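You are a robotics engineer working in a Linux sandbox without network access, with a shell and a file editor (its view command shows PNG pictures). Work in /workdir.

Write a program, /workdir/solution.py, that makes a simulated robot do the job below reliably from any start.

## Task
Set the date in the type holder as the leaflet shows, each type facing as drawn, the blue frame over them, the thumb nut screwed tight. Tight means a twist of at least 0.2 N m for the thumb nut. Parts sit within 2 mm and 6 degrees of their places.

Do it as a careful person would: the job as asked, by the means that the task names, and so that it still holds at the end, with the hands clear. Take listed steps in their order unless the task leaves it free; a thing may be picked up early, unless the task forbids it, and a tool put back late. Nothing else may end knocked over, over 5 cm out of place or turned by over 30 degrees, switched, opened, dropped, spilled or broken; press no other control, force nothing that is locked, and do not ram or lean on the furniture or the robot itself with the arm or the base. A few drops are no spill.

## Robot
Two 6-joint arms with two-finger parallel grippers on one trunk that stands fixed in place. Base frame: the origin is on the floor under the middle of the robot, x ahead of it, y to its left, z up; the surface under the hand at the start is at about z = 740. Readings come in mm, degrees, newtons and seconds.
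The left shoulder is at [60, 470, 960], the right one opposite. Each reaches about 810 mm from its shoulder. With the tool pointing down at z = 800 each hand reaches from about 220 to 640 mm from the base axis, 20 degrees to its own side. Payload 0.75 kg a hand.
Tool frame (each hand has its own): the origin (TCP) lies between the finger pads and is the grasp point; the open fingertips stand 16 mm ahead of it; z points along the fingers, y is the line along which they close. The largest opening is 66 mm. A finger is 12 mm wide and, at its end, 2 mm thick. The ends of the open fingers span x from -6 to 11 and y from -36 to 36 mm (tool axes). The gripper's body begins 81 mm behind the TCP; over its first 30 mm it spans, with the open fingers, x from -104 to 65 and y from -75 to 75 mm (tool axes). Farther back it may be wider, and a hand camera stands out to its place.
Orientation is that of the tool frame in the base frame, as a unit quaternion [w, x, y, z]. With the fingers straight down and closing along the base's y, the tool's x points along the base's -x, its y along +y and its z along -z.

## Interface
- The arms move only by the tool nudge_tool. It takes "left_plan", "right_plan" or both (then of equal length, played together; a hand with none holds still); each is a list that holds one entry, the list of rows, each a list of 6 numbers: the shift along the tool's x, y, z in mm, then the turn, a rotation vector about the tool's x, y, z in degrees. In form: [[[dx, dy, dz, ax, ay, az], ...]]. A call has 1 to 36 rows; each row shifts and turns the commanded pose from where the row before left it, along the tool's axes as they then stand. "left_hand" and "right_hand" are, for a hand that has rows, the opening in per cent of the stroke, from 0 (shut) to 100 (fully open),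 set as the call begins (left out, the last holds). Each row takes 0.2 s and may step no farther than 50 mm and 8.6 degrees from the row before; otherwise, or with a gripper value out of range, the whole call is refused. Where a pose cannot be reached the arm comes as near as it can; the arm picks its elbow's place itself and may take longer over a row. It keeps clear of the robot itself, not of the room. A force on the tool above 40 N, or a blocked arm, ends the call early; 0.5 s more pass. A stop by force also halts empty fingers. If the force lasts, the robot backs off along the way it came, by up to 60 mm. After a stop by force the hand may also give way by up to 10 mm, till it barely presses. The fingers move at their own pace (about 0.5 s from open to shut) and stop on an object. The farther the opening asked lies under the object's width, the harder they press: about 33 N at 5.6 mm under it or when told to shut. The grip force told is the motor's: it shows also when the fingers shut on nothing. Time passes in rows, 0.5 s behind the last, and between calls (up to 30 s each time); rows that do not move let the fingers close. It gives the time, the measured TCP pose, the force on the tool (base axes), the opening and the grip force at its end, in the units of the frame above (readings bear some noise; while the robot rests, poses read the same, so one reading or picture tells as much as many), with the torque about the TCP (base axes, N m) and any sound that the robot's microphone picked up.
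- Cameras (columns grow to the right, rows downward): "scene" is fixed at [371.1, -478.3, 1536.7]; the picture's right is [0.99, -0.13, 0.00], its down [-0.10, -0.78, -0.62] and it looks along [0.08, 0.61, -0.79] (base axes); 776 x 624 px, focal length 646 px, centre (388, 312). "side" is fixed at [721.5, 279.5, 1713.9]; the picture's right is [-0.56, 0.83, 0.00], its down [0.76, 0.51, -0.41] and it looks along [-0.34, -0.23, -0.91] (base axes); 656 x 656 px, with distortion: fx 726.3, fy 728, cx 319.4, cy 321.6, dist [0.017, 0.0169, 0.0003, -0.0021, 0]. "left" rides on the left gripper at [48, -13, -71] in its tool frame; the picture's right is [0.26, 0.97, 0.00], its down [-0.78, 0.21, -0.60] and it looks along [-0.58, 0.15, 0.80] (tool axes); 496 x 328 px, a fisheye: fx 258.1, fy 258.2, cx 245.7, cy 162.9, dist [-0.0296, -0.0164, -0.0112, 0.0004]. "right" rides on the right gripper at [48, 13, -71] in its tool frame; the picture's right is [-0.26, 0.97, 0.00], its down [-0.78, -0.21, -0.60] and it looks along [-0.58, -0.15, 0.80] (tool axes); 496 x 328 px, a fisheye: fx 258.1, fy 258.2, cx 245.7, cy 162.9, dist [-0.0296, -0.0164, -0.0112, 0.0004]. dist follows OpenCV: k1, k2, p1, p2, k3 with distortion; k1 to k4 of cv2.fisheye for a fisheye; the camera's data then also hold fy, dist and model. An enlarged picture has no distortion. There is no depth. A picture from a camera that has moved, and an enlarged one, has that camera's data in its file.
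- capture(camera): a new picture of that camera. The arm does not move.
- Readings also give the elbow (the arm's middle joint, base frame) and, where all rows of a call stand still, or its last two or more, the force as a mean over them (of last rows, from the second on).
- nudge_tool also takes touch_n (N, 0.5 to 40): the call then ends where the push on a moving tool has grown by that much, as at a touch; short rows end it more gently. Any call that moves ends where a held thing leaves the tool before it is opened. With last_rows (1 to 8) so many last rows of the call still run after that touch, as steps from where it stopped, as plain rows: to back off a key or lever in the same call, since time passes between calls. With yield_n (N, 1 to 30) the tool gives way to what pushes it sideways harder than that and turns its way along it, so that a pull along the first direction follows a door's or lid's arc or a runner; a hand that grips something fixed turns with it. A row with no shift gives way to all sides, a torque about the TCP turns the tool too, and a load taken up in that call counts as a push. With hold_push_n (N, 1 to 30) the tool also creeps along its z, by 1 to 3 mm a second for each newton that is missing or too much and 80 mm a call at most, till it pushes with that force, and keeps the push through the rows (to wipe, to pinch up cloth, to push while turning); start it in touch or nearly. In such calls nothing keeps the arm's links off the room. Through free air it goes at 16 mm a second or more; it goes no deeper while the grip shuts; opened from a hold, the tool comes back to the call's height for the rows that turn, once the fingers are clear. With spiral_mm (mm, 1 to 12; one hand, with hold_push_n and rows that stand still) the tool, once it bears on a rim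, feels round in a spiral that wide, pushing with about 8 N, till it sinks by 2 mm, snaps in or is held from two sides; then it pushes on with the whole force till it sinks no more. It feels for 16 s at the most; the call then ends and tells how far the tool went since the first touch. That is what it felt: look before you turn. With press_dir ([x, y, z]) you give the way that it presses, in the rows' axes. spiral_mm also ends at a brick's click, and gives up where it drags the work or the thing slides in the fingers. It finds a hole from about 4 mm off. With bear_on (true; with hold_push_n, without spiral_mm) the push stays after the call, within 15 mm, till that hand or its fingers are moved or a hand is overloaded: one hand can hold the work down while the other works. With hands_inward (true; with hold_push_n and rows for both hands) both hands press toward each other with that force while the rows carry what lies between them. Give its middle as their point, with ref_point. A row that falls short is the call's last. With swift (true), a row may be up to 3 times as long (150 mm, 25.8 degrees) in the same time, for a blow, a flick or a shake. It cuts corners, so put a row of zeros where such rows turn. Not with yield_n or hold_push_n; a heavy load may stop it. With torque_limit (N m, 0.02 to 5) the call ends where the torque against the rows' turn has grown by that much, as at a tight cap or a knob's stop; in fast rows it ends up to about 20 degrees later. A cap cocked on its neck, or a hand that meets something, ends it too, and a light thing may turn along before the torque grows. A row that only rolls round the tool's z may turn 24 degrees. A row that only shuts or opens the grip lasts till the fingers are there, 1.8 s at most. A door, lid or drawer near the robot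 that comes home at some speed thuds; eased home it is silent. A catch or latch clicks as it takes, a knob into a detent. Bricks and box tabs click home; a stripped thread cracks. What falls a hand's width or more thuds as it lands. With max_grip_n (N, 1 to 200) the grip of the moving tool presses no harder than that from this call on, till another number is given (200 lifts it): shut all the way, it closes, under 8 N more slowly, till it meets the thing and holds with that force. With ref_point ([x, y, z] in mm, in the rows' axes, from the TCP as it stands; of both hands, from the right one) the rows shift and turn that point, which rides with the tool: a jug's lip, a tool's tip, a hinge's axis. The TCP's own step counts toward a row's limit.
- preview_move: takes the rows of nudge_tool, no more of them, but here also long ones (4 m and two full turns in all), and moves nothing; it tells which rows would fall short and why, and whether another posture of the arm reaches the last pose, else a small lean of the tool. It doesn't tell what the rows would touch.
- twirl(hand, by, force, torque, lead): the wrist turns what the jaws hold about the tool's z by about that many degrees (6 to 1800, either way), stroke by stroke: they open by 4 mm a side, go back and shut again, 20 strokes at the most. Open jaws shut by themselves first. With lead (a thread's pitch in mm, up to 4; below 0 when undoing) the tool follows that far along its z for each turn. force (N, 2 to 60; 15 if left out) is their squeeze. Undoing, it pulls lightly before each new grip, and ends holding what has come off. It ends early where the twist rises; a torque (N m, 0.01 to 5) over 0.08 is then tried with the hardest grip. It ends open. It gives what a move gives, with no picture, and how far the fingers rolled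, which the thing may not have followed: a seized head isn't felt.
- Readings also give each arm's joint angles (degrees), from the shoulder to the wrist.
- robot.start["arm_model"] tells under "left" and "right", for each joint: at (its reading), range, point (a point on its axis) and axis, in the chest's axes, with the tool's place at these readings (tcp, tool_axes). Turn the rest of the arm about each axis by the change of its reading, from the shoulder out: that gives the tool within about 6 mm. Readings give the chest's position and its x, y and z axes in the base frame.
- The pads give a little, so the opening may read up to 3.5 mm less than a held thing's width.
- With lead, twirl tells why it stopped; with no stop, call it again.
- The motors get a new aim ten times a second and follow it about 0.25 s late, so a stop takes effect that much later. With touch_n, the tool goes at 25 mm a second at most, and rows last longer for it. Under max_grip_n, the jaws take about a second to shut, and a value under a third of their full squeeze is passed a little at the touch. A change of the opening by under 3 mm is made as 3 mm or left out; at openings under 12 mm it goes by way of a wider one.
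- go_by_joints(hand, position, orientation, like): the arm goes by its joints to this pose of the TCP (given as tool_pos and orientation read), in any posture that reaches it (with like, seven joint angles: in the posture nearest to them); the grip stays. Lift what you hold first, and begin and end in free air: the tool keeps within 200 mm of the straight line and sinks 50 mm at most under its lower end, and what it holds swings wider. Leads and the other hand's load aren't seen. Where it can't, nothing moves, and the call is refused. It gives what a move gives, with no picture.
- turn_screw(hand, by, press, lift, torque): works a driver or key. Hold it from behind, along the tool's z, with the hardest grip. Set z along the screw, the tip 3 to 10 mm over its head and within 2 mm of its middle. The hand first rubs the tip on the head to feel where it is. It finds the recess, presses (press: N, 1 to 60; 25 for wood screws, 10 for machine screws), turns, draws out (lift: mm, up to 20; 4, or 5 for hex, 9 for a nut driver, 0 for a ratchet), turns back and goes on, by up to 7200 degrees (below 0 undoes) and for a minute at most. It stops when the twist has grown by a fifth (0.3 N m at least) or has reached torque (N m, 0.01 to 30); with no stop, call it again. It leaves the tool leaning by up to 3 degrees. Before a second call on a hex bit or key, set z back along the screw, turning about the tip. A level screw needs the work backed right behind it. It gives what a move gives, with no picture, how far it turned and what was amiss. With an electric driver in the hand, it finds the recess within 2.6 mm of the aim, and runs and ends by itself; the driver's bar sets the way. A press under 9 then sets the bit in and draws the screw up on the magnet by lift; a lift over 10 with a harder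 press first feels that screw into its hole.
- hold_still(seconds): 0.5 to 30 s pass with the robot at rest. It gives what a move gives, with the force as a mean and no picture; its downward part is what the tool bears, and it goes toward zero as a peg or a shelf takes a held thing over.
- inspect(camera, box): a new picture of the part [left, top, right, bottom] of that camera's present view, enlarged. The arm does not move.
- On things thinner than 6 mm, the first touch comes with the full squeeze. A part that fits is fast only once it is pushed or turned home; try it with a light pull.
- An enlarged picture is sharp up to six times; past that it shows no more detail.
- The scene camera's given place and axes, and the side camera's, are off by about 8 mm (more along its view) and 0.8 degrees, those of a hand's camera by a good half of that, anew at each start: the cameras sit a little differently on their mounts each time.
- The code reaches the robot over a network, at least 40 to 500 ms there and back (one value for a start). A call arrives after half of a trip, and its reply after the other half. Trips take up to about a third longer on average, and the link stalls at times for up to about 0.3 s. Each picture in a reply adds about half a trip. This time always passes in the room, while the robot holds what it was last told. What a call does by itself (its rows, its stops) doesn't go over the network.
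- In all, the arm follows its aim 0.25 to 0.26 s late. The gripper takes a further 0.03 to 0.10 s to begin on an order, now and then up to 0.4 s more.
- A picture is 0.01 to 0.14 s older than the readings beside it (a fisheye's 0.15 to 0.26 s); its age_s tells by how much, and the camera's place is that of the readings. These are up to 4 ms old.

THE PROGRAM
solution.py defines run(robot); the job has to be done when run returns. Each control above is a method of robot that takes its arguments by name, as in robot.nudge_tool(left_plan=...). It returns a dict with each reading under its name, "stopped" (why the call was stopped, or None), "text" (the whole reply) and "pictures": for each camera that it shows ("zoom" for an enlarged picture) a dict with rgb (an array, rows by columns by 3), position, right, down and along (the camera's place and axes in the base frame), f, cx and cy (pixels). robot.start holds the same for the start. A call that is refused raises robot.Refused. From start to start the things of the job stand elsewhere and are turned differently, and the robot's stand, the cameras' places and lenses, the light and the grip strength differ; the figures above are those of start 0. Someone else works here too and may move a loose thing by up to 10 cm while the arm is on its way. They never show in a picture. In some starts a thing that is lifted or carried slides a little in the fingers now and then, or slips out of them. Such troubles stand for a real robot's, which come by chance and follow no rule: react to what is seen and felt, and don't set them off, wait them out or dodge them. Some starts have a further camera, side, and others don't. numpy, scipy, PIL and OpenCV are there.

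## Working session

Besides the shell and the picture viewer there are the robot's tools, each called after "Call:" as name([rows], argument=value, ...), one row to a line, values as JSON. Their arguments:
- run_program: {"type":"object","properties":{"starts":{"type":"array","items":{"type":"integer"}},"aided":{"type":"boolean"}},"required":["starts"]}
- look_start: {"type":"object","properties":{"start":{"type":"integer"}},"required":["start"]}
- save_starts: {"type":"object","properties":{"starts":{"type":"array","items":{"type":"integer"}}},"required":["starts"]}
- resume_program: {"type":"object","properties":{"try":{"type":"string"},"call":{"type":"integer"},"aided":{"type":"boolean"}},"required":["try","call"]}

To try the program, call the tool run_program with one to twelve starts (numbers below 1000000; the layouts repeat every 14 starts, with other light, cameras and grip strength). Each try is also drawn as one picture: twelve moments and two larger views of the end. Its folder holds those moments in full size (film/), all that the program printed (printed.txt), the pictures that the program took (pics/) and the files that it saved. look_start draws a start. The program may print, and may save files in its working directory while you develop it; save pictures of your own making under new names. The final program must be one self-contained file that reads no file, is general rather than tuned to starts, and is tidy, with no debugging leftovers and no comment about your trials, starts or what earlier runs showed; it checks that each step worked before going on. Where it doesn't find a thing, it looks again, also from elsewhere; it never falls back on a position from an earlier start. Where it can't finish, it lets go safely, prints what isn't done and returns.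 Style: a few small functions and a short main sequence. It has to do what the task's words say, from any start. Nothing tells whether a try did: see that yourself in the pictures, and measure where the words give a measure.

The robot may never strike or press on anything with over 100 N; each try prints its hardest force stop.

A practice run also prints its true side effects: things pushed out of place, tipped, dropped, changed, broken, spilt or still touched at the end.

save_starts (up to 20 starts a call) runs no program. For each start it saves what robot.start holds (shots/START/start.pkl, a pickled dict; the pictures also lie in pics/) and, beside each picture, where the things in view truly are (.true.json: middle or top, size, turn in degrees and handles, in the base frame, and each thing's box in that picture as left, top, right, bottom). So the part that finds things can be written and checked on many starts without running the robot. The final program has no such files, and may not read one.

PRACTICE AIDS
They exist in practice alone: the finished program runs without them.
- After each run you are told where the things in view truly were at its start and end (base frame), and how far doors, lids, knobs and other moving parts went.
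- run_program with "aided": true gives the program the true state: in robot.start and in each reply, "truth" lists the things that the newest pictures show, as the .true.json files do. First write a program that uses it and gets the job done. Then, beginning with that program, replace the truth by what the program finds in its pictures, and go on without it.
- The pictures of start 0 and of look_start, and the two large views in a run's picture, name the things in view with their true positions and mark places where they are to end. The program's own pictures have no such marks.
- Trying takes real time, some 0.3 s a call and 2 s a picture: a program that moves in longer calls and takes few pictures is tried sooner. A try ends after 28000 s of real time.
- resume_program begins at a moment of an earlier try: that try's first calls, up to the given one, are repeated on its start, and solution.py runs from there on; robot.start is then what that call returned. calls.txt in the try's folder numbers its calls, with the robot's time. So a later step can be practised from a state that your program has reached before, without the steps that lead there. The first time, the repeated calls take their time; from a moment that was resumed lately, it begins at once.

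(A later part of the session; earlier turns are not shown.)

```bash
cd /workdir/dev; cat p3_arm.py p4_survey.py
```

```text
# ---------------------------------------------------------------- the arms

SHOULDER = {"left": np.array([60.0, 470.0, 960.0]), "right": np.array([60.0, -470.0, 960.0])}
UPPER_ARM, ARM_BEND, FOREARM, HAND = 305.9, 11.31, 300.0, 199.8
LOWEST_ELBOW = (302.0, 48.0)  # out from the shoulder and above it
JOINT_LOW, JOINT_HIGH = np.array([-174, -103, 12, -173, 5, -174]), np.array([174, 70, 176, 173, 125, 174])
STICTION = np.array([0.27, 0.65, 0.35, 0.05, 0.0, 0.35])  # how far a motor's aim must lead before its joint moves
LEARNING = np.array([0.3, 0.4, 0.3, 0.1, 0.1, 0.2])  # the share of a joint's miss that is taken to last
STROKE, TIP = 66.0, 16.0


def tool_pose(side, q):
    """The tool's pose for six joint angles: swivel, shoulder, elbow, roll, pitch, roll."""
    upper = shift(*SHOULDER[side]) @ turn(z=q[0]) @ turn(y=q[1] + ARM_BEND) @ shift(z=UPPER_ARM)
    fore = upper @ turn(y=q[2] - ARM_BEND) @ shift(z=FOREARM)
    return fore @ turn(z=q[3]) @ turn(y=q[4]) @ turn(z=q[5]) @ shift(z=HAND)


def joints(side, T):
    """The joint angles for one tool pose or many. A pose too far away gives the stretched arm."""
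    x, y, z = np.moveaxis(T[..., :3, 3] - HAND * T[..., :3, 2] - SHOULDER[side], -1, 0)
    d = np.clip(np.sqrt(x * x + y * y + z * z), 20, UPPER_ARM + FOREARM - 0.01)
    swivel = np.arctan2(y, x)
    upper = np.arctan2(np.hypot(x, y), z) - np.arccos((UPPER_ARM ** 2 + d * d - FOREARM ** 2) / (2 * UPPER_ARM * d))
    elbow = np.arccos((d * d - UPPER_ARM ** 2 - FOREARM ** 2) / (2 * UPPER_ARM * FOREARM))
    fore = Rotation.from_euler("ZY", np.stack([swivel, upper + elbow], -1).reshape(-1, 2)).as_matrix()
    M = np.swapaxes(fore, 1, 2).reshape(*x.shape, 3, 3) @ T[..., :3, :3]
    wrist = (np.arctan2(M[..., 1, 2], M[..., 0, 2]), np.arccos(np.clip(M[..., 2, 2], -1, 1)),
             np.arctan2(M[..., 2, 1], -M[..., 2, 0]))
    return np.degrees(np.stack([swivel, upper, elbow, *wrist], -1)) + [0, -ARM_BEND, ARM_BEND, 0, 0, 0]


def leeway(side, T):
    """By how many degrees the joints keep within their range at these poses, and by how many mm the wrist in reach."""
    q = joints(side, T)
    spare = np.minimum(q - JOINT_LOW, JOINT_HIGH - q)
    wrist = T[..., :3, 3] - HAND * T[..., :3, 2] - SHOULDER[side]
    reach = FOREARM - np.hypot(norm(wrist[..., :2]) - LOWEST_ELBOW[0], wrist[..., 2] - LOWEST_ELBOW[1])
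    return np.minimum(spare[..., [0, 2, 3, 4, 5]].min(-1), reach)


class Arm:
    """One arm with its hand and camera. It moves by the readings and corrects them by what it sees."""

    def __init__(self, robot, side):
        self.robot, self.side, self.reply = robot, side, robot.start
        self.forget()
        self.load = self.origin = None  # the thing in the fingers, with its pose in the tool's frame; where it was taken
        self.wide = Picture(robot.start["pictures"][side])
        self.mount = self.given_mount = inv(self.reading) @ self.wide.pose
        self.calibrated = self.parked = False

    def forget(self):
        self.twist, self.offset = np.eye(4), np.zeros(3)  # take the tool's pose as read to the true one
        self.drift = np.zeros(6)  # how far the joints come to rest off their aim, beyond the usual sag
        self.aim = None  # the commanded pose, while it is known

    @property
    def reading(self):
        w, x, y, z = self.reply[self.side + "_orientation"]
        return as_pose(np.r_[self.reply[self.side + "_tool_pos"], Rotation.from_quat([x, y, z, w]).as_rotvec(degrees=True)])

    def believed(self, reading):
        return placed(self.twist @ reading, reading[:3, 3] + self.offset)

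    @property
    def pose(self):
        return self.believed(self.reading)

    @property
    def q(self):
        return joints(self.side, self.reading)

    @property
    def gap(self):
        return self.reply[self.side + "_finger_gap"]

    @property
    def fingers(self):
        return Thing(finger_shape(round(self.gap)), self.pose)

    def joints_for(self, pose):
        q = joints(self.side, placed(inv(self.twist) @ pose, pose[:3, 3] - self.offset))
        return np.clip(q, JOINT_LOW, JOINT_HIGH)

    def sag(self, q):
        reach = np.sin(np.radians([q[1] + ARM_BEND, q[1] + q[2]]))
        return self.drift + [0, 0.75 * reach[0] + 0.55 * reach[1], 0.52 * reach[1], 0, 0, 0]

    def send(self, rows, **options):
        """Runs rows of steps along the tool's axes."""
        self.parked = False
        for k in range(0, len(rows), 36):
            self.reply = self.robot.nudge_tool(**{self.side + "_plan": [rows[k:k + 36]]}, **options)
            if self.reply["stopped"]:
                self.aim = None
                raise Failed(f"the {self.side} arm was stopped: {self.reply['stopped']}")

    def command(self, path, **options):
        """Sends the motors' aim through a list of joint angles."""
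        if self.aim is None:
            self.regain_aim()
        poses, rows = [self.aim] + [tool_pose(self.side, q) for q in path], []
        for a, b in zip(poses, poses[1:]):
            step = as_vector(inv(a) @ b)
            n = int(max(norm(step[:3]) / 45, norm(step[3:]) / 8)) + 1
            rows += [as_vector(inv(as_pose(step * k / n)) @ as_pose(step * (k + 1) / n)).tolist() for k in range(n)]
        self.send(rows, **options)
        self.aim = poses[-1]

    def regain_aim(self):
        """Makes the commanded pose a known one again."""
        q = self.q - self.sag(self.q)
        aim = tool_pose(self.side, q)
        x, y, z, w = Rotation.from_matrix(aim[:3, :3]).as_quat().tolist()
        like = np.insert(q * ([-1, 1, 1, -1, 1, -1] if self.side == "left" else 1), 2, 0).tolist()
        self.reply = self.robot.go_by_joints(hand=self.side, position=aim[:3, 3].tolist(), orientation=[w, x, y, z], like=like)
        self.aim = aim

    def follow(self, path, learn=True, **options):
        """Brings the joints themselves through a list of angles, leading each by its sag and its stiction."""
        steps = np.diff([self.q] + path, axis=0)
        moving = np.abs(steps.sum(0)) > 0.04
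        lead = np.where(moving, np.sign(steps[len(steps) // 2:].sum(0)) * STICTION, 0)
        self.command([q + lead - self.sag(q) for q in path], **options)
        miss = self.q - path[-1]
        if np.abs(miss).max() > 2.5:  # a row may have fallen short
            self.aim = None
        elif learn:
            self.drift = np.clip(self.drift + LEARNING * np.clip(miss, -0.6, 0.6) * moving, -1.5, 1.5)

    def relax(self):
        """Stops pressing on what the hand has met."""
        self.command([self.q - self.sag(self.q)])

    def haul(self, poses):
        """Goes through poses against friction, leading on by as much as the arm lags at the end."""
        path = np.array([self.joints_for(pose) for pose in poses])
        self.command([q - self.sag(q) for q in path])
        for _ in range(4):
            if apart(self.pose, poses[-1])[0] > 6:
                aim, lag = joints(self.side, self.aim), path[-1] - self.q
                self.command([aim + lag * share for share in np.linspace(0.1, 0.7, 5)])
        self.relax()

    def travel(self, pose, things):
        """Moves through free air by the joints, on the lowest arch that keeps clear of the things."""
        start, end = self.q, self.joints_for(pose)
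        n = int(max(apart(self.pose, pose)[0] / 22, np.abs(end - start).max() / 5)) + 3
        share = (1 - np.cos(np.linspace(0, np.pi, n + 1)))[:, None] / 2
        middle, paths = tool_pose(self.side, (start + end) / 2), []
        inward = unit((SHOULDER[self.side] - middle[:3, 3]) * [1, 1, 0])
        for up, back in ((0, 0), (25, 10), (50, 30), (90, 70), (120, 140)):
            arch = joints(self.side, shift(*(up * UP + back * inward)) @ middle) - (start + end) / 2
            path = start + (end - start) * share + arch * np.sin(np.pi * share)
            room = self.room(np.array([self.believed(tool_pose(self.side, q)) for q in path]), things)
            paths.append((min(room.min(), min(room[0], room[-1], 28) - 2), -up, list(path[1:])))
        self.follow(max(paths)[2])

    def room(self, poses, things):
        """How far the hand and its load stay from the things at these poses."""
        room = clearance(hand_shape(round(self.gap)), poses, things)
        return np.minimum(room, clearance(self.load.shape, poses @ self.load.pose, things)) if self.load else room

    def glide(self, pose, pace=8.0, **options):
        """Moves on a straight line."""
        start = self.pose
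        step = as_vector(inv(start) @ pose)
        n = int(max(norm(step[:3]) / pace, norm(step[3:]) / 4)) + 1
        self.follow([self.joints_for(start @ as_pose(step * (k + 1) / n)) for k in range(n)], **options)

    def settle(self, pose, within, point=(0, 0, TIP), tries=7):
        """Moves to a pose till a point of the tool is that near its place. The wrist alone does the last bit."""
        for _ in range(tries):
            now = self.pose
            miss = carry(pose, [point])[0] - carry(now, [point])[0]
            if norm(miss[:2]) < within and abs(miss[2]) < within + 0.7 and apart(now, pose)[1] < 0.7 + within:
                return True
            wrist = carry(now, [(0, 0, -HAND)])[0]
            aimed = swing(pose[:3, :3] @ np.add(point, (0, 0, HAND)), carry(pose, [point])[0] - wrist) @ pose
            aimed = placed(aimed, wrist) @ shift(z=HAND)
            short = carry(aimed, [point])[0] - carry(pose, [point])[0]
            if apart(aimed, pose)[1] < 0.6 and norm(short[:2]) < within / 2 and abs(short[2]) < within + 0.7:
                self.follow([self.joints_for(aimed)])
            else:
                self.glide(pose)
        return False

    def screw(self, step, limit):
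        """Rolls the tool on in steps, following the thread. Tells whether the twist grew by the limit."""
        rows = [[0, 0, PITCH * step / 360, 0, 0, step]] * int(np.clip((166 - self.q[5]) / step, 1, 36))
        self.reply, self.aim = self.robot.nudge_tool(**{self.side + "_plan": [rows]}, torque_limit=limit), None
        return "torque" in (self.reply["stopped"] or "")

    def park(self, things):
        """Folds the arm away over the robot's stand."""
        self.travel(self.believed(tool_pose(self.side, [80 if self.side == "right" else -80, -30, 135, 0, 75, 0])), things)
        self.parked = True

    def grip(self, gap):
        """Opens or shuts the fingers where the hand is."""
        self.send([[0.0] * 6] * 5, **{self.side + "_hand": float(np.clip(100 * gap / STROKE, 0, 100))})

    def look(self, point=None, radius=None):
        """The hand camera's whole view, or that within a radius of a point, enlarged."""
        self.wide.pose = self.pose @ self.mount
        if point is None:
            return Picture(self.robot.capture(camera=self.side)["pictures"][self.side], self.wide.pose)
        return enlarge(self.robot, self.side, self.wide, point, radius)

    def calibrate(self):
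        """Finds how the camera sits on its mount from the open fingertips in its picture."""
        self.mount, open_fingers = self.given_mount, finger_shape.__wrapped__(self.gap)
        open_fingers.faces = []
        picture = self.look(carry(self.pose, [(0, 0, 8)])[0], 48)
        poses = [shift(*picture.pose[:3, 2] * d) @ self.pose for d in range(-15, 16, 3)]
        starts, shrink = slide_onto_edges(picture, open_fingers, poses, 16)
        starts = [placed(self.pose, carry(start, [(0, 0, TIP)])[0]) @ shift(z=-TIP) for start in starts]
        seen, found = max((fit_edges([picture], open_fingers, start, (), 3 * shrink + 2, PARALLEL)
                           for start in starts), key=lambda fit: fit[1], default=(None, 0))
        if found > 0.7:
            self.mount, self.calibrated = inv(seen) @ picture.pose, True
        return found

    def register(self, seen, known):
        """Corrects the tool's pose, given that a thing at a known pose was seen at another."""
        true = known @ inv(seen) @ self.pose
        self.twist, self.offset = placed(true @ inv(self.reading), np.zeros(3)), true[:3, 3] - self.reading[:3, 3]


def enlarge(robot, camera, wide, point, radius):
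    """An enlarged picture of what a camera shows within a radius of a point."""
    half = np.clip(radius * wide.scale(point), wide.size[0] / 14, wide.size[1] / 2 - 1)
    middle = np.clip(wide.pixels(point), half, wide.size - half)
    corners = np.r_[middle - half, middle + half].round().astype(int).tolist()
    return Picture(robot.inspect(camera=camera, box=corners)["pictures"]["zoom"], wide.pose)


# ---------------------------------------------------------------- finding the things on the table

GRID = np.array([[(x, y, TABLE) for y in range(-480, 481, 10)] for x in range(200, 701, 10)], float)


def table_colour(view):
    pixels = view.pixels(GRID[8:-8, 8:-8])
    rgb = sample(view.rgb.astype(np.float32), pixels)[view.shows(pixels)]
    return np.median(rgb[rgb.sum(1) >= np.percentile(rgb.sum(1), 60)], axis=0)


def colours(picture, table):
    """Masks for the colours of the job's things, judged against the table's own."""
    rgb = cv2.GaussianBlur(picture.rgb.astype(np.float32), (0, 0), 0.7)
    red, green, blue = np.moveaxis(np.log((rgb + 8) / (table + 8)), 2, 0)
    a, b = red - green, green - blue
    return {"table": (np.abs(a) < 0.06) & (np.abs(b - 0.02) < 0.09) & (green > -0.55),
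            "brass": (b > 0.17) & (b > 2 * a + 0.07) & (a > -0.1), "wood": (a > 0.09) & (a < 0.27) & (b > 0.03) & (b < 2 * a),
            "red": (a > 0.3) & (b < 0.35), "blue": (b < -0.3) & (a < -0.1), "dark": (green < -0.5) & (np.abs(a) < 0.2) & (b < 0.1) & (b > -0.3)}


def silhouette(picture, things, grow):
    """The pixels that the things cover, and those within so many more."""
    mask = np.zeros(picture.rgb.shape[:2], np.uint8)
    for thing in things:
        for solid in thing.shape.solids:
            cv2.fillConvexPoly(mask, cv2.convexHull(picture.pixels(carry(thing.pose, solid)).round().astype(np.int32)), 1)
    return cv2.dilate(mask, np.ones((2 * grow + 1, 2 * grow + 1), np.uint8)) > 0


def patches(picture, mask, least, most):
    """The patches of a mask that lie over the table and are so many mm across, largest first."""
    count, labels, stats, middles = cv2.connectedComponentsWithStats(cv2.morphologyEx(mask.astype(np.uint8), cv2.MORPH_OPEN, np.ones((3, 3))))
    for k in 1 + np.argsort(-stats[1:, 4]):
        point = picture.on_level(middles[k], TABLE + 13)
        if 215 < point[0] < 800 and abs(point[1]) < REACH_Y + 70 and least < np.sqrt(stats[k, 4]) / picture.scale(point) < most:
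            yield labels == k, point


def attitudes(yaws, tilts=(np.eye(4),)):
    return [turn(z=yaw) @ tilt for yaw in yaws for tilt in tilts]


class Kind(NamedTuple):
    """How a kind of thing is found."""
    shape: Shape
    colour: str
    across: tuple  # the least and the most that its patch of that colour measures
    anchor: tuple  # the point of the shape at the patch's middle
    ways: list  # the ways in which it may lie, the usual ones first


FALLEN = [turn(**{axis: angle}) for axis in "xy" for angle in (25, 45, 65, 90, 105, 180, -25, -45, -65, -90, -105)]
KINDS = [Kind(HOLDER, "red", (15, 45), (-140, 0, 13), [attitudes(range(0, 360, 2))]),
         Kind(FRAME, "blue", (40, 110), (0, 0, 0), [attitudes(range(0, 180, 2))]),
         Kind(BOARD, "wood", (70, 180), (0, 0, 8), [attitudes(range(0, 180, 2))]),
         Kind(REST, "wood", (60, 125), (0, 0, 13), [attitudes(range(0, 180, 2))]),
         Kind(TYPE, "brass", (15, 60), (0, 0, 14), [attitudes(range(0, 180, 8)), attitudes(range(0, 180, 12), FALLEN)]),
         Kind(NUT, "dark", (14, 34), (0, 0, 7), [attitudes((0, 10, 20)), attitudes(range(0, 180, 10), [turn(x=90)])])]


def examine(picture, mask, kind, point, blockers):
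    """The thing of that kind near a point in an enlarged picture, if there is one. It should fill its patch of colour."""
    mm, (merit, found, best) = picture.scale(point), (0.0, 0.0, None)
    for ways in kind.ways:
        poses = shift(*point) @ np.array(ways) @ shift(*-np.array(kind.anchor))
        for pose, share in fits(picture, kind.shape, poses, 22, blockers, 5 + len(ways) // 30):
            glyph, pose = read_glyph(picture, pose, blockers) if kind.shape is TYPE else (None, pose)
            thing = Thing(kind.shape, pose, glyph)
            inner, outer = (silhouette(picture, [thing], int(width * mm)) for width in (1, 7))
            spill = (mask & outer & ~inner).sum() / (inner.sum() + 1)
            filled = kind.shape is not NUT or (mask & inner).sum() > 0.55 * inner.sum()
            if filled and share > 0.55 and share - spill + 0.3 * bool(glyph) > merit:
                merit, found, best = share - spill + 0.3 * bool(glyph), share, thing
        if merit > (0.95 if kind.shape is TYPE else 0.7):
            break
    note("examine", kind.shape, (found, merit), best and best.glyph, picture, best and best.pose, blockers)
    return best if merit > 0.6 else None


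def ground(thing, eye, pivot, supports):
    """Squares a thing up with the table, turning it about a pivot, and slides it along the line of sight till it rests.

    Tells whether that is about where its size in the picture puts it.
    """
    axis = max(np.vstack([thing.pose[:3, :3].T, -thing.pose[:3, :3].T]), key=lambda way: way[2])
    if axis[2] > np.cos(np.radians(9)):
        thing.pose = about(pivot, swing(axis, UP)) @ thing.pose
    way = unit(thing.middle - eye)
    drop = (TABLE - carry(thing.pose, thing.shape.points)[:, 2].min()) / min(way[2], -0.05)
    poses = np.array([shift(*way * (drop - back)) @ thing.pose for back in range(60)])
    back = (clearance(thing.shape, shift(z=-2) @ poses, supports, 0) > -1.5).argmax()
    thing.pose = poses[back]
    return abs(drop - back) < 25 + 0.1 * norm(thing.middle - eye)


class Table:
    """What is known of the things on the table, and how many of the steps are done."""

    def __init__(self, robot):
        self.robot, self.things, self.done, self.view = robot, [], 0, None

    def all(self, *shapes):
        return [thing for thing in self.things if thing.shape in shapes]

    def besides(self, thing):
        return [other for other in self.things if other is not thing]

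    @property
    def holder(self):
        return next(iter(self.all(assembly(self.done))), None)

    @property
    def seated(self):
        return [Thing(step.shape, self.holder.pose @ step.seat, step.glyph) for step in STEPS[:self.done] if self.holder]

    def tick_off(self, part):
        """Counts a step as done. The holder, which now has the part in it, is to be found anew."""
        self.things = [thing for thing in self.besides(part) if thing is not self.holder]
        self.done += 1

    def capture(self):
        return Picture(self.robot.capture(camera="scene")["pictures"]["scene"])

    def survey(self):
        """Keeps the things that look the same as before to the scene camera, and finds the others."""
        before, self.view = self.view, self.capture()
        changed = norm(self.view.tone - (before or self.view).tone) > 25
        self.things = [thing for thing in self.things if changed[silhouette(self.view, [thing], 1)].sum()
                       <= 0.03 * silhouette(self.view, [thing], 1).sum()]
        self.search("scene", self.view)

    def search(self, camera, view, fingers=()):
        """Looks closely at each patch of a picture that may be a thing not yet known."""
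        table = table_colour(view)
        masks = colours(view, table)
        seen = [thing for thing in self.things if thing.camera == camera == "scene"]
        if not fingers and not any(thing.shape is LEAFLET for thing in seen):
            seen += self.find_leaflet(camera, view)
        for kind in KINDS:
            kind = kind._replace(shape=assembly(self.done)) if kind.shape is HOLDER else kind
            covers = [thing for thing in seen + (self.seated if self.holder in seen else []) if thing.shape not in (BOARD, REST)]
            if kind.shape is not NUT or STEPS[self.done].shape is NUT:  # it may lie on the holder
                covers = [thing for thing in covers if thing is not self.holder and (thing.shape is not FRAME or kind.shape is FRAME)]
            mask = cv2.morphologyEx(masks[kind.colour].astype(np.uint8), cv2.MORPH_CLOSE, np.ones((3, 3))) > 0
            mask &= ~silhouette(view, covers, 3)
            while (kind.shape is TYPE or not self.all(kind.shape)) and (patch := next(patches(view, mask, *kind.across), None)):
                region, point = patch
                picture = enlarge(self.robot, camera, view, point, norm(kind.shape.corners - kind.anchor).max() + 26)
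                unknown = colours(picture, table)[kind.colour] & ~silhouette(picture, covers, 6)
                thing = examine(picture, unknown, kind, point, [*seen, *fingers])
                if thing and (region & silhouette(view, [thing], 2)).sum() > 0.25 * region.sum():
                    region = silhouette(view, [thing], 3)
                    seen += self.admit(thing, camera, view, masks, bool(fingers), seen)
                mask &= ~region

    def find_leaflet(self, camera, view):
        poses = [shift(x, y, TABLE) @ turn(z=a) for x in range(680, 900, 50) for y in range(-250, 251, 50) for a in range(-120, -59, 4)]
        pose, found = fits(view, LEAFLET, poses, 40, keep=8, grain=3.5)[0]
        note("examine", LEAFLET, found, None, view, pose, [])
        return self.admit(Thing(LEAFLET, pose), camera, view, None, False, []) if found > 0.7 else []

    def admit(self, thing, camera, view, masks, by_hand, seen):
        """Puts a thing that was seen on the list, unless it is known from another picture; returns what stands there."""
        found = [thing]
        if thing.shape is FRAME and masks["wood"][silhouette(view, found, 8)].mean() > 0.05:
            found.append(Thing(REST, thing.pose @ shift(z=-16)))
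        supports = self.all(BOARD, REST, assembly(self.done)) if len(found) == 1 and thing.shape in (TYPE, NUT, FRAME) else []
        if not ground(found[-1], view.eye, view.eye if by_hand else thing.middle, supports):
            return []
        if len(found) == 2:
            thing.pose = found[1].pose @ shift(z=16)
        for new in found:
            new.camera = camera
            twins = [old for old in self.things + self.seated if old.shape is new.shape and old not in seen
                     and (new.shape is not TYPE or norm(old.middle - new.middle) < 40 and (old.glyph == new.glyph or None in (old.glyph, new.glyph)))]
            if all(new.glyph and not old.glyph for old in twins):
                self.things = [old for old in self.things if old not in twins] + [new]
        return found

    def free_spots(self):
        """Places where the scene camera now sees bare table, each with a price for how narrow it is."""
        view = self.capture()
        pixels, mask = view.pixels(GRID), colours(view, table_colour(view))["table"] & ~silhouette(view, self.all(LEAFLET), 3)
        bare = (sample(cv2.blur(mask.astype(np.float32), (5, 5)), pixels) > 0.6) & view.shows(pixels)
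        room = 10 * cv2.distanceTransform(np.pad(bare, 1).astype(np.uint8), cv2.DIST_L2, 5)[1:-1, 1:-1]
        spots = np.dstack([GRID[..., :2], 0.5 * np.maximum(65 - room, 0) + 0.2 * np.maximum(330 - GRID[..., 0], 0)])
        return spots[1::2, ::2][((room > 32) & (GRID[..., 0] > 265))[1::2, ::2]]
```

```bash
cd /workdir/dev; cat p5_plan.py p6_work.py p7_main.py
```

```text
# ---------------------------------------------------------------- grasps and plans

class Grasp(NamedTuple):
    tool: np.ndarray  # the tool's pose in the thing's frame
    width: float
    opening: int
    price: float


class Plan(NamedTuple):
    side: str
    grasp: Grasp
    target: np.ndarray
    price: float


def grasps_at(point, yaws, tilts, depth, width, price=0, skew=0, cant=0):
    """Grasps whose fingertips reach a depth past a point, tilted about the line along which they close.

    For the sake of reach they may also be skewed about the upright or canted toward one finger.
    """
    return [Grasp(shift(*point) @ turn(z=yaw + skew) @ turn(y=180 + tilt) @ turn(x=cant) @ shift(-1, 0, depth - TIP),
                  width, round(width + 15 + abs(skew) / 3.5), price) for yaw in yaws for tilt in tilts]


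def type_grasps():
    grasps = grasps_at((0, 0, 22), (0, 180), UPRIGHT, 5.3, 19.3) + grasps_at((0, 0, 22), (0, 180), LEANING, 2, 19.3)
    grasps += grasps_at((0, 0, 16), (90, 270), UPRIGHT + LEANING, 3, 15.4, 2)
    for skew, (yaw, width) in itertools.product((13, -13, 27, -27), ((0, 19.3), (90, 15.1))):
        grasps += grasps_at((0, 0, 23.5), (yaw, yaw + 180), (40, -40, 50, -50), 6, width, 30 + abs(skew), skew)
    return grasps


def frame_grasps():
    """The fingertips come down to the frame's underside."""
    grasps = []
    for x, tilt, cant in itertools.product((0, 15, -15, 30, -30), (*UPRIGHT, 30, -30), (0, 2.5, -2.5)):
        height = 5 * np.sin(np.radians(abs(tilt))) + 21 * np.sin(np.radians(abs(cant)))
        grasps += grasps_at((x, 0, height), (0, 180), [tilt], 0, 41.4, abs(x) + abs(tilt) / 2 + 6 * abs(cant), cant=cant)
    return grasps


UPRIGHT, LEANING = [0, 10, -10, 20, -20], [s * tilt for s in (1, -1) for tilt in range(30, 141, 10)]
GRASPS = {
    TYPE: type_grasps(),
    FRAME: frame_grasps(),
    NUT: grasps_at((0, 0, 6), range(0, 360, 30), UPRIGHT + LEANING, 2.5, 27),
    HOLDER: [g for x in (0, 30, -30, 60, -60, 90, -90) for g in grasps_at((x, 0, 12), (0, 180), range(-50, 51, 10), 3, 47.6, abs(x) / 3)],
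}
CARRY, STAND_OFF = 62.0, 55.0  # how high things are carried; from how far the hand first looks at them


def lean(tools):
    return np.degrees(np.arccos(np.clip(-tools[..., 2, 2], -1, 1)))


def strain(side, tools):
    """A price for holding the tool at each pose and just above it; infinite where the arm can't."""
    spare = np.minimum(leeway(side, tools), leeway(side, shift(z=CARRY) @ tools) + 6)
    return np.where((spare > 8) & (lean(tools) < 56), 1.5 * np.maximum(24 - spare, 0) + 0.3 * lean(tools), np.inf)


def crowding(tool, gap, things):
    """A price for how near the open hand comes to things on its way in and out; infinite where it would touch."""
    hand, poses = hand_shape(round(gap)), np.array([tool @ shift(z=-back) for back in (0, 25, STAND_OFF)])
    room = clearance(hand, poses, things).min()
    berth = clearance(hand, poses, [thing for thing in things if thing.shape is LEAFLET], 0).min()
    return 4 * max(9 - room, 0) + 30 - berth if room > 2 else np.inf


def cheapest(plans):
    return sorted((plan for plan in plans if plan.price < np.inf), key=lambda plan: plan.price)


def takes(thing, others):
    """The ways to take a thing, cheapest first."""
    plans, grasps = [], GRASPS.get(thing.shape, GRASPS[HOLDER])
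    tools = thing.pose @ np.array([grasp.tool for grasp in grasps])
    for side in SHOULDER:
        plans += [Plan(side, grasp, None, price + grasp.price + crowding(tool, grasp.opening, others))
                  for grasp, tool, price in zip(grasps, tools, strain(side, tools)) if price < np.inf]
    return cheapest(plans)


def fittings(shape, seat, others):
    """The ways to fit a part at its seat, cheapest first."""
    plans = []
    for side, grasp, twin in itertools.product(SHOULDER, GRASPS[shape], shape.twins):
        tool = seat @ twin @ grasp.tool
        if lean(tool) < (1 if shape is NUT else 21) and grasp.width > 18 and strain(side, tool) < np.inf:
            price = strain(side, tool) + 0.7 * lean(tool) + crowding(tool, grasp.width + 8, others)
            if shape is NUT:  # the camera should look along the holder, and the wrist have some way to roll
                price += 20 * (1 - tool[:3, 0] @ seat[:3, 0]) + max(joints(side, tool)[5], 0) / 20
            plans.append(Plan(side, grasp, seat @ twin, price))
    if shape is NUT and rolling_room(seat[None], others)[0] < 3:
        return []
    return cheapest(plans)


def rolling_room(seats, others):
    """How far the hand stays from the stand, and from near the leaflet, as it rolls right round over each seat."""
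    tools = seats[:, None] @ np.array(attitudes(range(0, 360, 20))) @ GRASPS[NUT][0].tool
    leaflets = [Thing(LEAFLET, thing.pose @ shift(y=-10)) for thing in others if thing.shape is LEAFLET]
    return clearance(hand_shape(40), tools.reshape(-1, 4, 4), leaflets, 0).reshape(len(seats), -1).min(1)


def direct_plan(ways_in, ways_out):
    """The cheapest way to take a part and fit it with the same grasp, if there is one."""
    plans = [b._replace(price=a.price + b.price) for a in ways_in for b in ways_out if a.side == b.side and a.grasp is b.grasp]
    return min(plans, key=lambda plan: plan.price, default=None)


def staging_plan(thing, ways_in, ways_out, others, spots):
    """The cheapest way to set a part down upright on one of the free spots, best where it can be fitted from."""
    if not (ways_in and len(spots)):
        return None
    turns = np.array(attitudes(range(0, 360, 20)))
    poses = (np.array([shift(x, y, TABLE) for x, y, _ in spots])[:, None] @ turns).reshape(-1, 4, 4)
    places = np.repeat(spots[:, 2] + 0.03 * norm(spots[:, :2] - thing.middle[:2]), len(turns))
    # A spot from which the part can only be moved on once more is the last resort.
    onward = list({(way.side, id(way.grasp)): way for way in ways_out[::-1]}.values())[-12:]
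    onward += [Plan(side, GRASPS[thing.shape][0], None, 150) for side in SHOULDER]
    nexts = np.array([strain(way.side, poses @ way.grasp.tool) + way.price + way.grasp.price for way in onward])
    useful = (nexts.min(0) < np.inf) & (np.abs(carry(poses, thing.shape.corners)[..., 1]).max(1) < REACH_Y)
    poses, places, nexts, ways_in = poses[useful], places[useful], nexts[:, useful], ways_in[:40]
    prices = np.array([way.price + strain(way.side, poses @ way.grasp.tool) for way in ways_in]) + places + nexts.min(0)
    best = Plan(None, None, None, np.inf)
    for i, k in zip(*np.unravel_index(np.argsort(prices, axis=None)[:400], prices.shape)):
        if prices[i, k] >= best.price - 3:
            break
        way, then = ways_in[i], onward[nexts[:, k].argmin()]
        price = prices[i, k] + sum(crowding(poses[k] @ w.grasp.tool, w.grasp.opening + 10, others) for w in (way, then))
        if price < best.price and clearance(thing.shape, poses[k:k + 1], others, 0)[0] > 12:
            best = way._replace(target=poses[k], price=price)
    return best if best.side else None


def between(A, B, steps):
    """Poses from A to B, both included, with the origin on a straight line."""
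    twist = as_vector(B @ inv(A))[3:]
    return np.array([placed(turn(*twist * k) @ A, A[:3, 3] + (B - A)[:3, 3] * k) for k in np.linspace(0, 1, steps + 1)])


def drag_plan(holder, steps, sides, others):
    """The cheapest way to drag the holder to where these sides can do the next step, best also the later ones."""
    moves = np.array(list(itertools.product(range(-195, 61, 15), range(-165, 166, 15), range(-60, 61, 12))))
    poses = np.array([placed(turn(z=a) @ holder.pose, holder.pose[:3, 3] + (x, y, 0)) for x, y, a in moves])
    prices = 0.12 * norm(moves[:, :2]) + 0.2 * np.abs(moves[:, 2])
    for k, step in enumerate(steps):
        tools = [poses @ step.seat @ turn(z=a) @ GRASPS[step.shape][0].tool for a in (0, 180)]
        price = np.min([strain(side, tool) for side in (SHOULDER if k else sides) for tool in tools], axis=0)
        prices += np.minimum(price, 40) if k else 2 * price
    prices[(np.abs(carry(poses, HOLDER.corners)[..., 1]).max(1) > REACH_Y) | (norm(moves) < 25)] = np.inf
    ways, plans = takes(holder, others)[:12], []
    berth = min(12, clearance(HOLDER, holder.pose[None], others, 0)[0] - 1)
    for k in np.argsort(prices)[:1500]:
        if prices[k] == np.inf or len(plans) > 40:
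            break
        if clearance(HOLDER, poses[k:k + 1], others, 0)[0] > 14 and rolling_room(poses[k:k + 1] @ STEPS[-1].seat, others)[0] > 14:
            path = between(holder.pose, poses[k], 12)
            if clearance(HOLDER, path, others, 0).min() > berth:
                plans += cheapest(way._replace(target=poses[k], price=way.price + prices[k] + strain(way.side, path @ way.grasp.tool).max()
                                               + max(crowding(pose @ way.grasp.tool, STROKE, others) for pose in path[4::4])) for way in ways)
    return min(plans, key=lambda plan: plan.price, default=None)


# ---------------------------------------------------------------- handling the parts

def sight(arm, thing, others, span, point, radius):
    """Finds a resting thing and the load in the hand camera's picture, and corrects the arm by it."""
    picture = arm.look(point, radius)
    blockers = [arm.fingers] + ([find_load(arm, picture)] if arm.load else []) + others
    pose, found = locate(picture, thing.shape, thing.pose, span, blockers)
    note("sight", thing.shape, found, arm, picture, pose, blockers)
    if found < 0.6 or apart(pose, thing.pose)[1] > 20 or abs(Thing(thing.shape, pose).middle - thing.middle)[2] > 20:
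        raise Failed("a part is not where it was")
    if thing.glyph:
        glyph, upright = read_glyph(picture, pose, blockers)
        if glyph and (glyph != thing.glyph or apart(upright, pose)[1] > 90):
            raise Failed("a type is not the one expected")
    if thing.shape.radius < 50:
        thing.pose = about(thing.middle, turn(z=as_vector(pose @ inv(thing.pose))[5])) @ thing.pose
    picture.pose = thing.pose @ inv(pose) @ picture.pose
    arm.register(pose, thing.pose)
    return picture


def find_load(arm, picture):
    """Measures how the load lies in the fingers; returns it with its pose in the room."""
    shape, expected = arm.load.shape, arm.pose @ arm.load.pose
    pose, found = fit_edges([picture], shape, expected, [arm.fingers], 7, LEVEL if shape is NUT else FREE)
    if found < (0.7 if shape is NUT else 0.8):
        poses = [arm.pose @ shift(z=8) @ turn(y=a) @ shift(z=d - 8) @ arm.load.pose for a in range(-24, 25, 6) for d in (-4, 0, 4)]
        starts, shrink = slide_onto_edges(picture, shape, poses, 8, [arm.fingers], 4)
        slipped = [fit_edges([picture], shape, start, [arm.fingers], 3 * shrink + 2) for start in starts]
        pose, found = max([fit for fit in slipped if fit[1] > found + 0.06], key=lambda fit: fit[1], default=(pose, found))
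    note("load", shape, found, arm, picture, pose, [arm.fingers])
    if found < 0.55:
        raise Failed("the part is not in the fingers as it should be")
    arm.load.pose = inv(arm.pose) @ pose
    return Thing(shape, pose)


def take(arm, thing, plan, others):
    """Brings the open fingers round a thing, looking at it on the way, and shuts them."""
    def tool(back):
        return thing.pose @ plan.grasp.tool @ shift(z=-back)
    point, radius = carry(tool(0), [(0, 0, 10)])[0], min(thing.shape.radius, 70)
    arm.grip(plan.grasp.opening + 8)
    arm.travel(shift(z=15) @ tool(STAND_OFF), others + [thing])
    sight(arm, thing, others, 36, point, radius + 40)
    arm.glide(tool(26))
    sight(arm, thing, others, 7, point, radius + 10)
    arm.grip(plan.grasp.opening)
    arm.settle(tool(22), 1.5)
    arm.glide(tool(3), 5)
    sight(arm, thing, others, 4, point, radius + 8)
    arm.settle(tool(0), 0.8, tries=5)
    if apart(arm.pose, tool(0))[0] > 9:
        raise Failed("the hand did not get to the part")
    arm.grip(0)
    note("grip", arm.gap, plan.grasp.width, as_vector(inv(tool(0)) @ arm.pose))
    if not plan.grasp.width - 2.5 < arm.gap < plan.grasp.opening - 12:
        raise Failed("the fingers did not close on the part as planned")
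    held, planned = inv(arm.pose) @ thing.pose, inv(plan.grasp.tool)
    return Thing(thing.shape, placed(planned, held[:3, 3] * [1, 0, 1] + planned[:3, 3] * [0, 1, 0]), thing.glyph)


def fetch(arm, thing, plan, others):
    arm.load, arm.origin = take(arm, thing, plan, others), thing.pose
    lift(arm)


def lift(arm):
    """Raises the load to the height at which it is carried."""
    lowest = carry(arm.pose @ arm.load.pose, arm.load.shape.corners)[:, 2].min()
    arm.glide(shift(z=max(TABLE + CARRY - lowest, 5)) @ arm.pose)


def lower(arm, pose):
    """Lowers the load slowly toward a pose; returns where its origin came to rest."""
    path = between(arm.pose, pose @ inv(arm.load.pose), int(apart(arm.pose @ arm.load.pose, pose)[0] / 2.5) + 1)
    arm.follow([arm.joints_for(tool) for tool in path[1:]], learn=False)
    return (arm.pose @ arm.load.pose)[:3, 3]


def let_go(arm, extra):
    """Opens the fingers a little and draws them back."""
    arm.relax()
    arm.grip(arm.gap + extra)
    arm.load = None
    arm.glide(arm.pose @ shift(z=-30), 6)


def set_down(arm, pose, others):
    """Carries the load to a pose on the table and leaves it there."""
    arm.travel(shift(z=CARRY) @ pose @ inv(arm.load.pose), others)
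    with contextlib.suppress(Failed):
        find_load(arm, arm.look(carry(arm.pose, [(0, 0, 14)])[0], min(arm.load.shape.radius, 70) + 8))
    arm.settle(shift(z=18) @ pose @ inv(arm.load.pose), 2.0, tries=3)
    for depth in (7, 14, 21, 28):
        above = lower(arm, shift(z=-depth) @ pose)[2] - pose[2, 3]
        note("set down", depth, above)
        if above > 4.5 - depth:
            break
    if above > 14:
        raise Failed("the part did not come down on the table")
    let_go(arm, 15)


def hover(arm, holder, seat, height, within, span=4):
    """Steers the load, by sight, to a height above its seat in the holder."""
    goal = shift(z=height) @ seat
    for _ in range(4):
        before = arm.pose @ arm.load.pose
        sight(arm, holder, [], span, seat[:3, 3] + UP * (10 + height / 2), (75 if arm.load.shape is FRAME else 46) + span)
        miss = as_vector(inv(goal) @ arm.pose @ arm.load.pose)
        arm.settle(goal @ inv(arm.load.pose), within, arm.load.pose[:3, 3], 5)
        note("hover", height, miss, as_vector(inv(goal) @ arm.pose @ arm.load.pose))
        if span < 10 and norm(miss[:3]) < 4 * within + 1 and norm(miss[3:]) < 2 * within + 1:
            return
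        span = 4
    raise Failed("the hand did not come to rest over the holder")


def press_home(arm, seat):
    """Lowers the load into its seat step by step, shifting it aside where it catches. Tells whether it got there."""
    miss, aside = (arm.pose @ arm.load.pose)[:3, 3] - seat[:3, 3], np.zeros(2)
    for _ in range(9):
        before, miss = miss, lower(arm, shift(*aside, max(miss[2] - 7.5, -5)) @ seat) - seat[:3, 3]
        caught = miss[2] > before[2] - 2.5
        note("press", miss, aside, as_vector(inv(seat) @ arm.pose @ arm.load.pose)[3:])
        if miss[2] < (1 if not caught else 2.2 if arm.load.shape is NUT else 4):
            return True
        if caught:
            aside = np.clip(0.6 * aside - miss[:2], -2.5, 2.5)
    return False


def fit(arm, holder, seat, others):
    """Carries the load to the holder, lowers it into its seat, lets go and looks whether it sits there."""
    part = Thing(arm.load.shape, seat)
    entry = {TYPE: 14, FRAME: 21, NUT: 8}[part.shape]
    arm.travel(shift(z=entry + 34) @ seat @ inv(arm.load.pose), others)
    hover(arm, holder, seat, entry + 22, 1.3, 30)
    for _ in range(3):
        hover(arm, holder, seat, entry, 0.7)
        if press_home(arm, seat):
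            break
        arm.glide(shift(z=entry + 3) @ seat @ inv(arm.load.pose), 4)
    else:
        raise Failed("the part did not go into its seat")
    if part.shape is NUT:
        arm.screw(8, 0.2)
    let_go(arm, 9)
    picture = sight(arm, holder, [part], 6, part.middle, 85 if part.shape is FRAME else 50)
    pose, found = locate(picture, part.shape, seat, 3, [arm.fingers, holder])
    note("sight", part.shape, found, arm, picture, pose, [arm.fingers, holder])
    note("seated", as_vector(inv(seat) @ pose))
    if found < 0.5 or not sits(Thing(part.shape, pose), seat):
        raise Failed("the part does not sit in its seat")


def sits(part, seat):
    """Whether a part is in its seat. The nut may be anywhere along the stud."""
    within, angle = {TYPE: (2.5, 6), FRAME: (2.5, 2), NUT: (16, 45)}[part.shape]
    turned = min(apart(part.pose @ twin, seat)[1] for twin in part.shape.twins)
    return norm(part.middle - Thing(part.shape, seat).middle) < within and turned < angle


def drag(arm, holder, plan, others):
    """Slides the holder over the table to another place."""
    take(arm, holder, plan, others)
    distance, angle = apart(holder.pose, plan.target)
    path = between(holder.pose, plan.target, int(max(distance / 5, angle / 2)) + 1) @ inv(holder.pose) @ arm.pose
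    arm.haul(path[1:])
    note("dragged", apart(arm.pose, path[-1]))
    let_go(arm, 18)


def grip_nut(arm, nut):
    """Winds the open hand back and grips the nut on the stud, centred and square to its lobes."""
    arm.follow(list(np.linspace(arm.q, [*arm.q[:5], -145], 5)[1:]), learn=False)
    picture = arm.look(nut.middle, 28)
    pose, found = locate(picture, NUT, nut.pose, 8, [arm.fingers])
    note("sight", NUT, found, arm, picture, pose, [arm.fingers])
    if found < 0.5:
        raise Failed("the nut is not on the stud")
    nut.pose = shift(*pose[:3, 3]) @ turn(z=np.degrees(np.arctan2(pose[1, 0], pose[0, 0])))
    arm.settle(min((nut.pose @ twin @ GRASPS[NUT][0].tool for twin in NUT.twins), key=lambda tool: apart(tool, arm.pose)[1]), 0.7, tries=5)
    arm.grip(0)
    if not 24 < arm.gap < 29:
        raise Failed("the fingers did not close on the nut")


def tighten(arm, holder, plan, others):
    """Runs the nut down stroke by stroke, then tightens it slowly with a fresh grip."""
    nut, tool, snug = Thing(NUT, plan.target), plan.target @ plan.grasp.tool, False
    arm.grip(41)
    arm.travel(shift(z=STAND_OFF + 15) @ tool, others)
    point = carry(holder.pose, [(STUD_X / 2, 0, FRAME_SEAT)])[0]
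    sight(arm, holder, [nut], 36, point, 110)
    arm.settle(shift(z=20) @ tool, 1.5)
    sight(arm, holder, [nut], 7, point, 80)
    for _ in range(16):
        grip_nut(arm, nut)
        height = nut.pose[2, 3] - holder.pose[2, 3] - NUT_SEAT
        stopped = arm.screw(2, TIGHT) if snug else arm.screw(8, 0.2)
        twist, held = abs(arm.reply[arm.side + "_ft_torque"][2]), arm.gap > 24
        note("stroke", height, snug, stopped, twist, arm.gap, arm.q[5], arm.reading[:3, 3], arm.reply[arm.side + "_contact_force"])
        arm.grip(41)
        if snug and stopped and held and height < 2.5:
            return
        snug = stopped or snug and height < 2.5
    raise Failed("the nut did not get tight")


# ---------------------------------------------------------------- the job

def candidates(table):
    """The loose parts that the next step may use. A fallen type whose face can't be read is stood up first."""
    step = STEPS[table.done]
    parts = table.all(step.shape)
    return [part for part in parts if part.glyph == step.glyph] or [part for part in parts if not part.glyph and part.pose[2, 2] < 0.9]


def look_around(table, arms):
    """Looks with the hands' cameras till the holder and the next part are found."""
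    for side, x, y in (("right", 420, -260), ("left", 420, 260), ("right", 400, -40), ("right", 300, -380), ("left", 300, 120), (None, 0, 0)):
        if table.holder and candidates(table):
            return
        if side is None:
            raise Failed("a part was not found")
        arm = arms[side]
        arm.grip(STROKE)
        arm.travel(shift(x, y, TABLE + 200) @ turn(y=180), table.things)
        table.search(side, arm.look(), [arm.fingers])
        arm.park(table.things)


def next_move(table):
    """The next move, its thing and its plan: to fit the part, else to set it down better, else to drag the holder."""
    step, holder, sides = STEPS[table.done], table.holder, SHOULDER
    seat = holder.pose @ step.seat
    ways = [(part, takes(part, table.besides(part)), fittings(step.shape, seat, table.besides(part))) for part in candidates(table)]
    for part, ways_in, ways_out in ways:
        if ways_out and sits(part, seat) and step.shape is NUT:
            return tighten, part, ways_out[0]
        if part.glyph == step.glyph and (plan := direct_plan(ways_in, ways_out)):
            return fit, part, plan
    for part, ways_in, ways_out in ways:
        if ways_out and (plan := staging_plan(part, ways_in, ways_out, table.besides(part), table.free_spots())):
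            return set_down, part, plan
        if ways_in and step.shape is FRAME:
            sides = {way.side for way in ways_in}
    if plan := drag_plan(holder, STEPS[table.done:], sides, table.besides(holder)):
        return drag, holder, plan
    raise Failed("there is no way to reach the part and its seat")


def advance(table, arms):
    """Looks at the table and makes one move toward the next step."""
    table.survey()
    look_around(table, arms)
    holder, step = table.holder, STEPS[table.done]
    for part in candidates(table):
        if step.shape is not NUT and part.glyph == step.glyph and sits(part, holder.pose @ step.seat):
            return table.tick_off(part)
    move, thing, plan = next_move(table)
    note("MOVE", table.done, move.__name__, thing.shape, thing.glyph, thing.middle, plan.side, plan.price, lean(thing.pose @ plan.grasp.tool), plan.grasp.width, as_vector(plan.target))
    arm, others = arms[plan.side], table.besides(thing)
    table.things = others
    if move is drag:
        return drag(arm, holder, plan, others)
    if move is not tighten:
        fetch(arm, thing, plan, others)
        if move is set_down:
            return set_down(arm, plan.target, others)
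        fit(arm, holder, plan.target, others)
    if step.shape is NUT:
        tighten(arm, holder, plan, others)
    table.tick_off(thing)


def withdraw(arm, table):
    """Sets down what the hand still holds, frees the fingers and parks the arm."""
    if arm.load and arm.gap > 10:
        lift(arm)
        way = Plan(arm.side, Grasp(inv(arm.load.pose), arm.gap, arm.gap + 15, 0), None, 0)
        plan = staging_plan(Thing(arm.load.shape, arm.pose @ arm.load.pose), [way], [], table.things, table.free_spots())
        set_down(arm, plan.target if plan else arm.origin, table.things)
    arm.load = None
    if arm.reply[arm.side + "_grip_force"] > 5:
        let_go(arm, 14)
    if arm.pose[2, 3] < TABLE + 95:
        arm.glide(shift(z=TABLE + 100 - arm.pose[2, 3]) @ arm.pose)
    if not arm.calibrated:
        arm.grip(STROKE)
        arm.calibrate()
    arm.park(table.things)


def run(robot):
    table, arms, failures = Table(robot), {side: Arm(robot, side) for side in SHOULDER}, 0
    for moves in range(60):
        try:
            for arm in arms.values():
                if not arm.parked:
                    withdraw(arm, table)
            if table.done == len(STEPS) or failures > 12 or moves > 50:
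                break
            advance(table, arms)
        except (Failed, robot.Refused) as trouble:
            failures += 1
            for arm in arms.values():
                arm.forget()
            note("FAILED", str(trouble))
            print(f"{STEPS[min(table.done, len(STEPS) - 1)].name}: {trouble}")
    left = [step.name for step in STEPS[table.done:]]
    print("Not done: " + ", ".join(left) if left else "The date is set, the frame is on and the nut is tight.")
```

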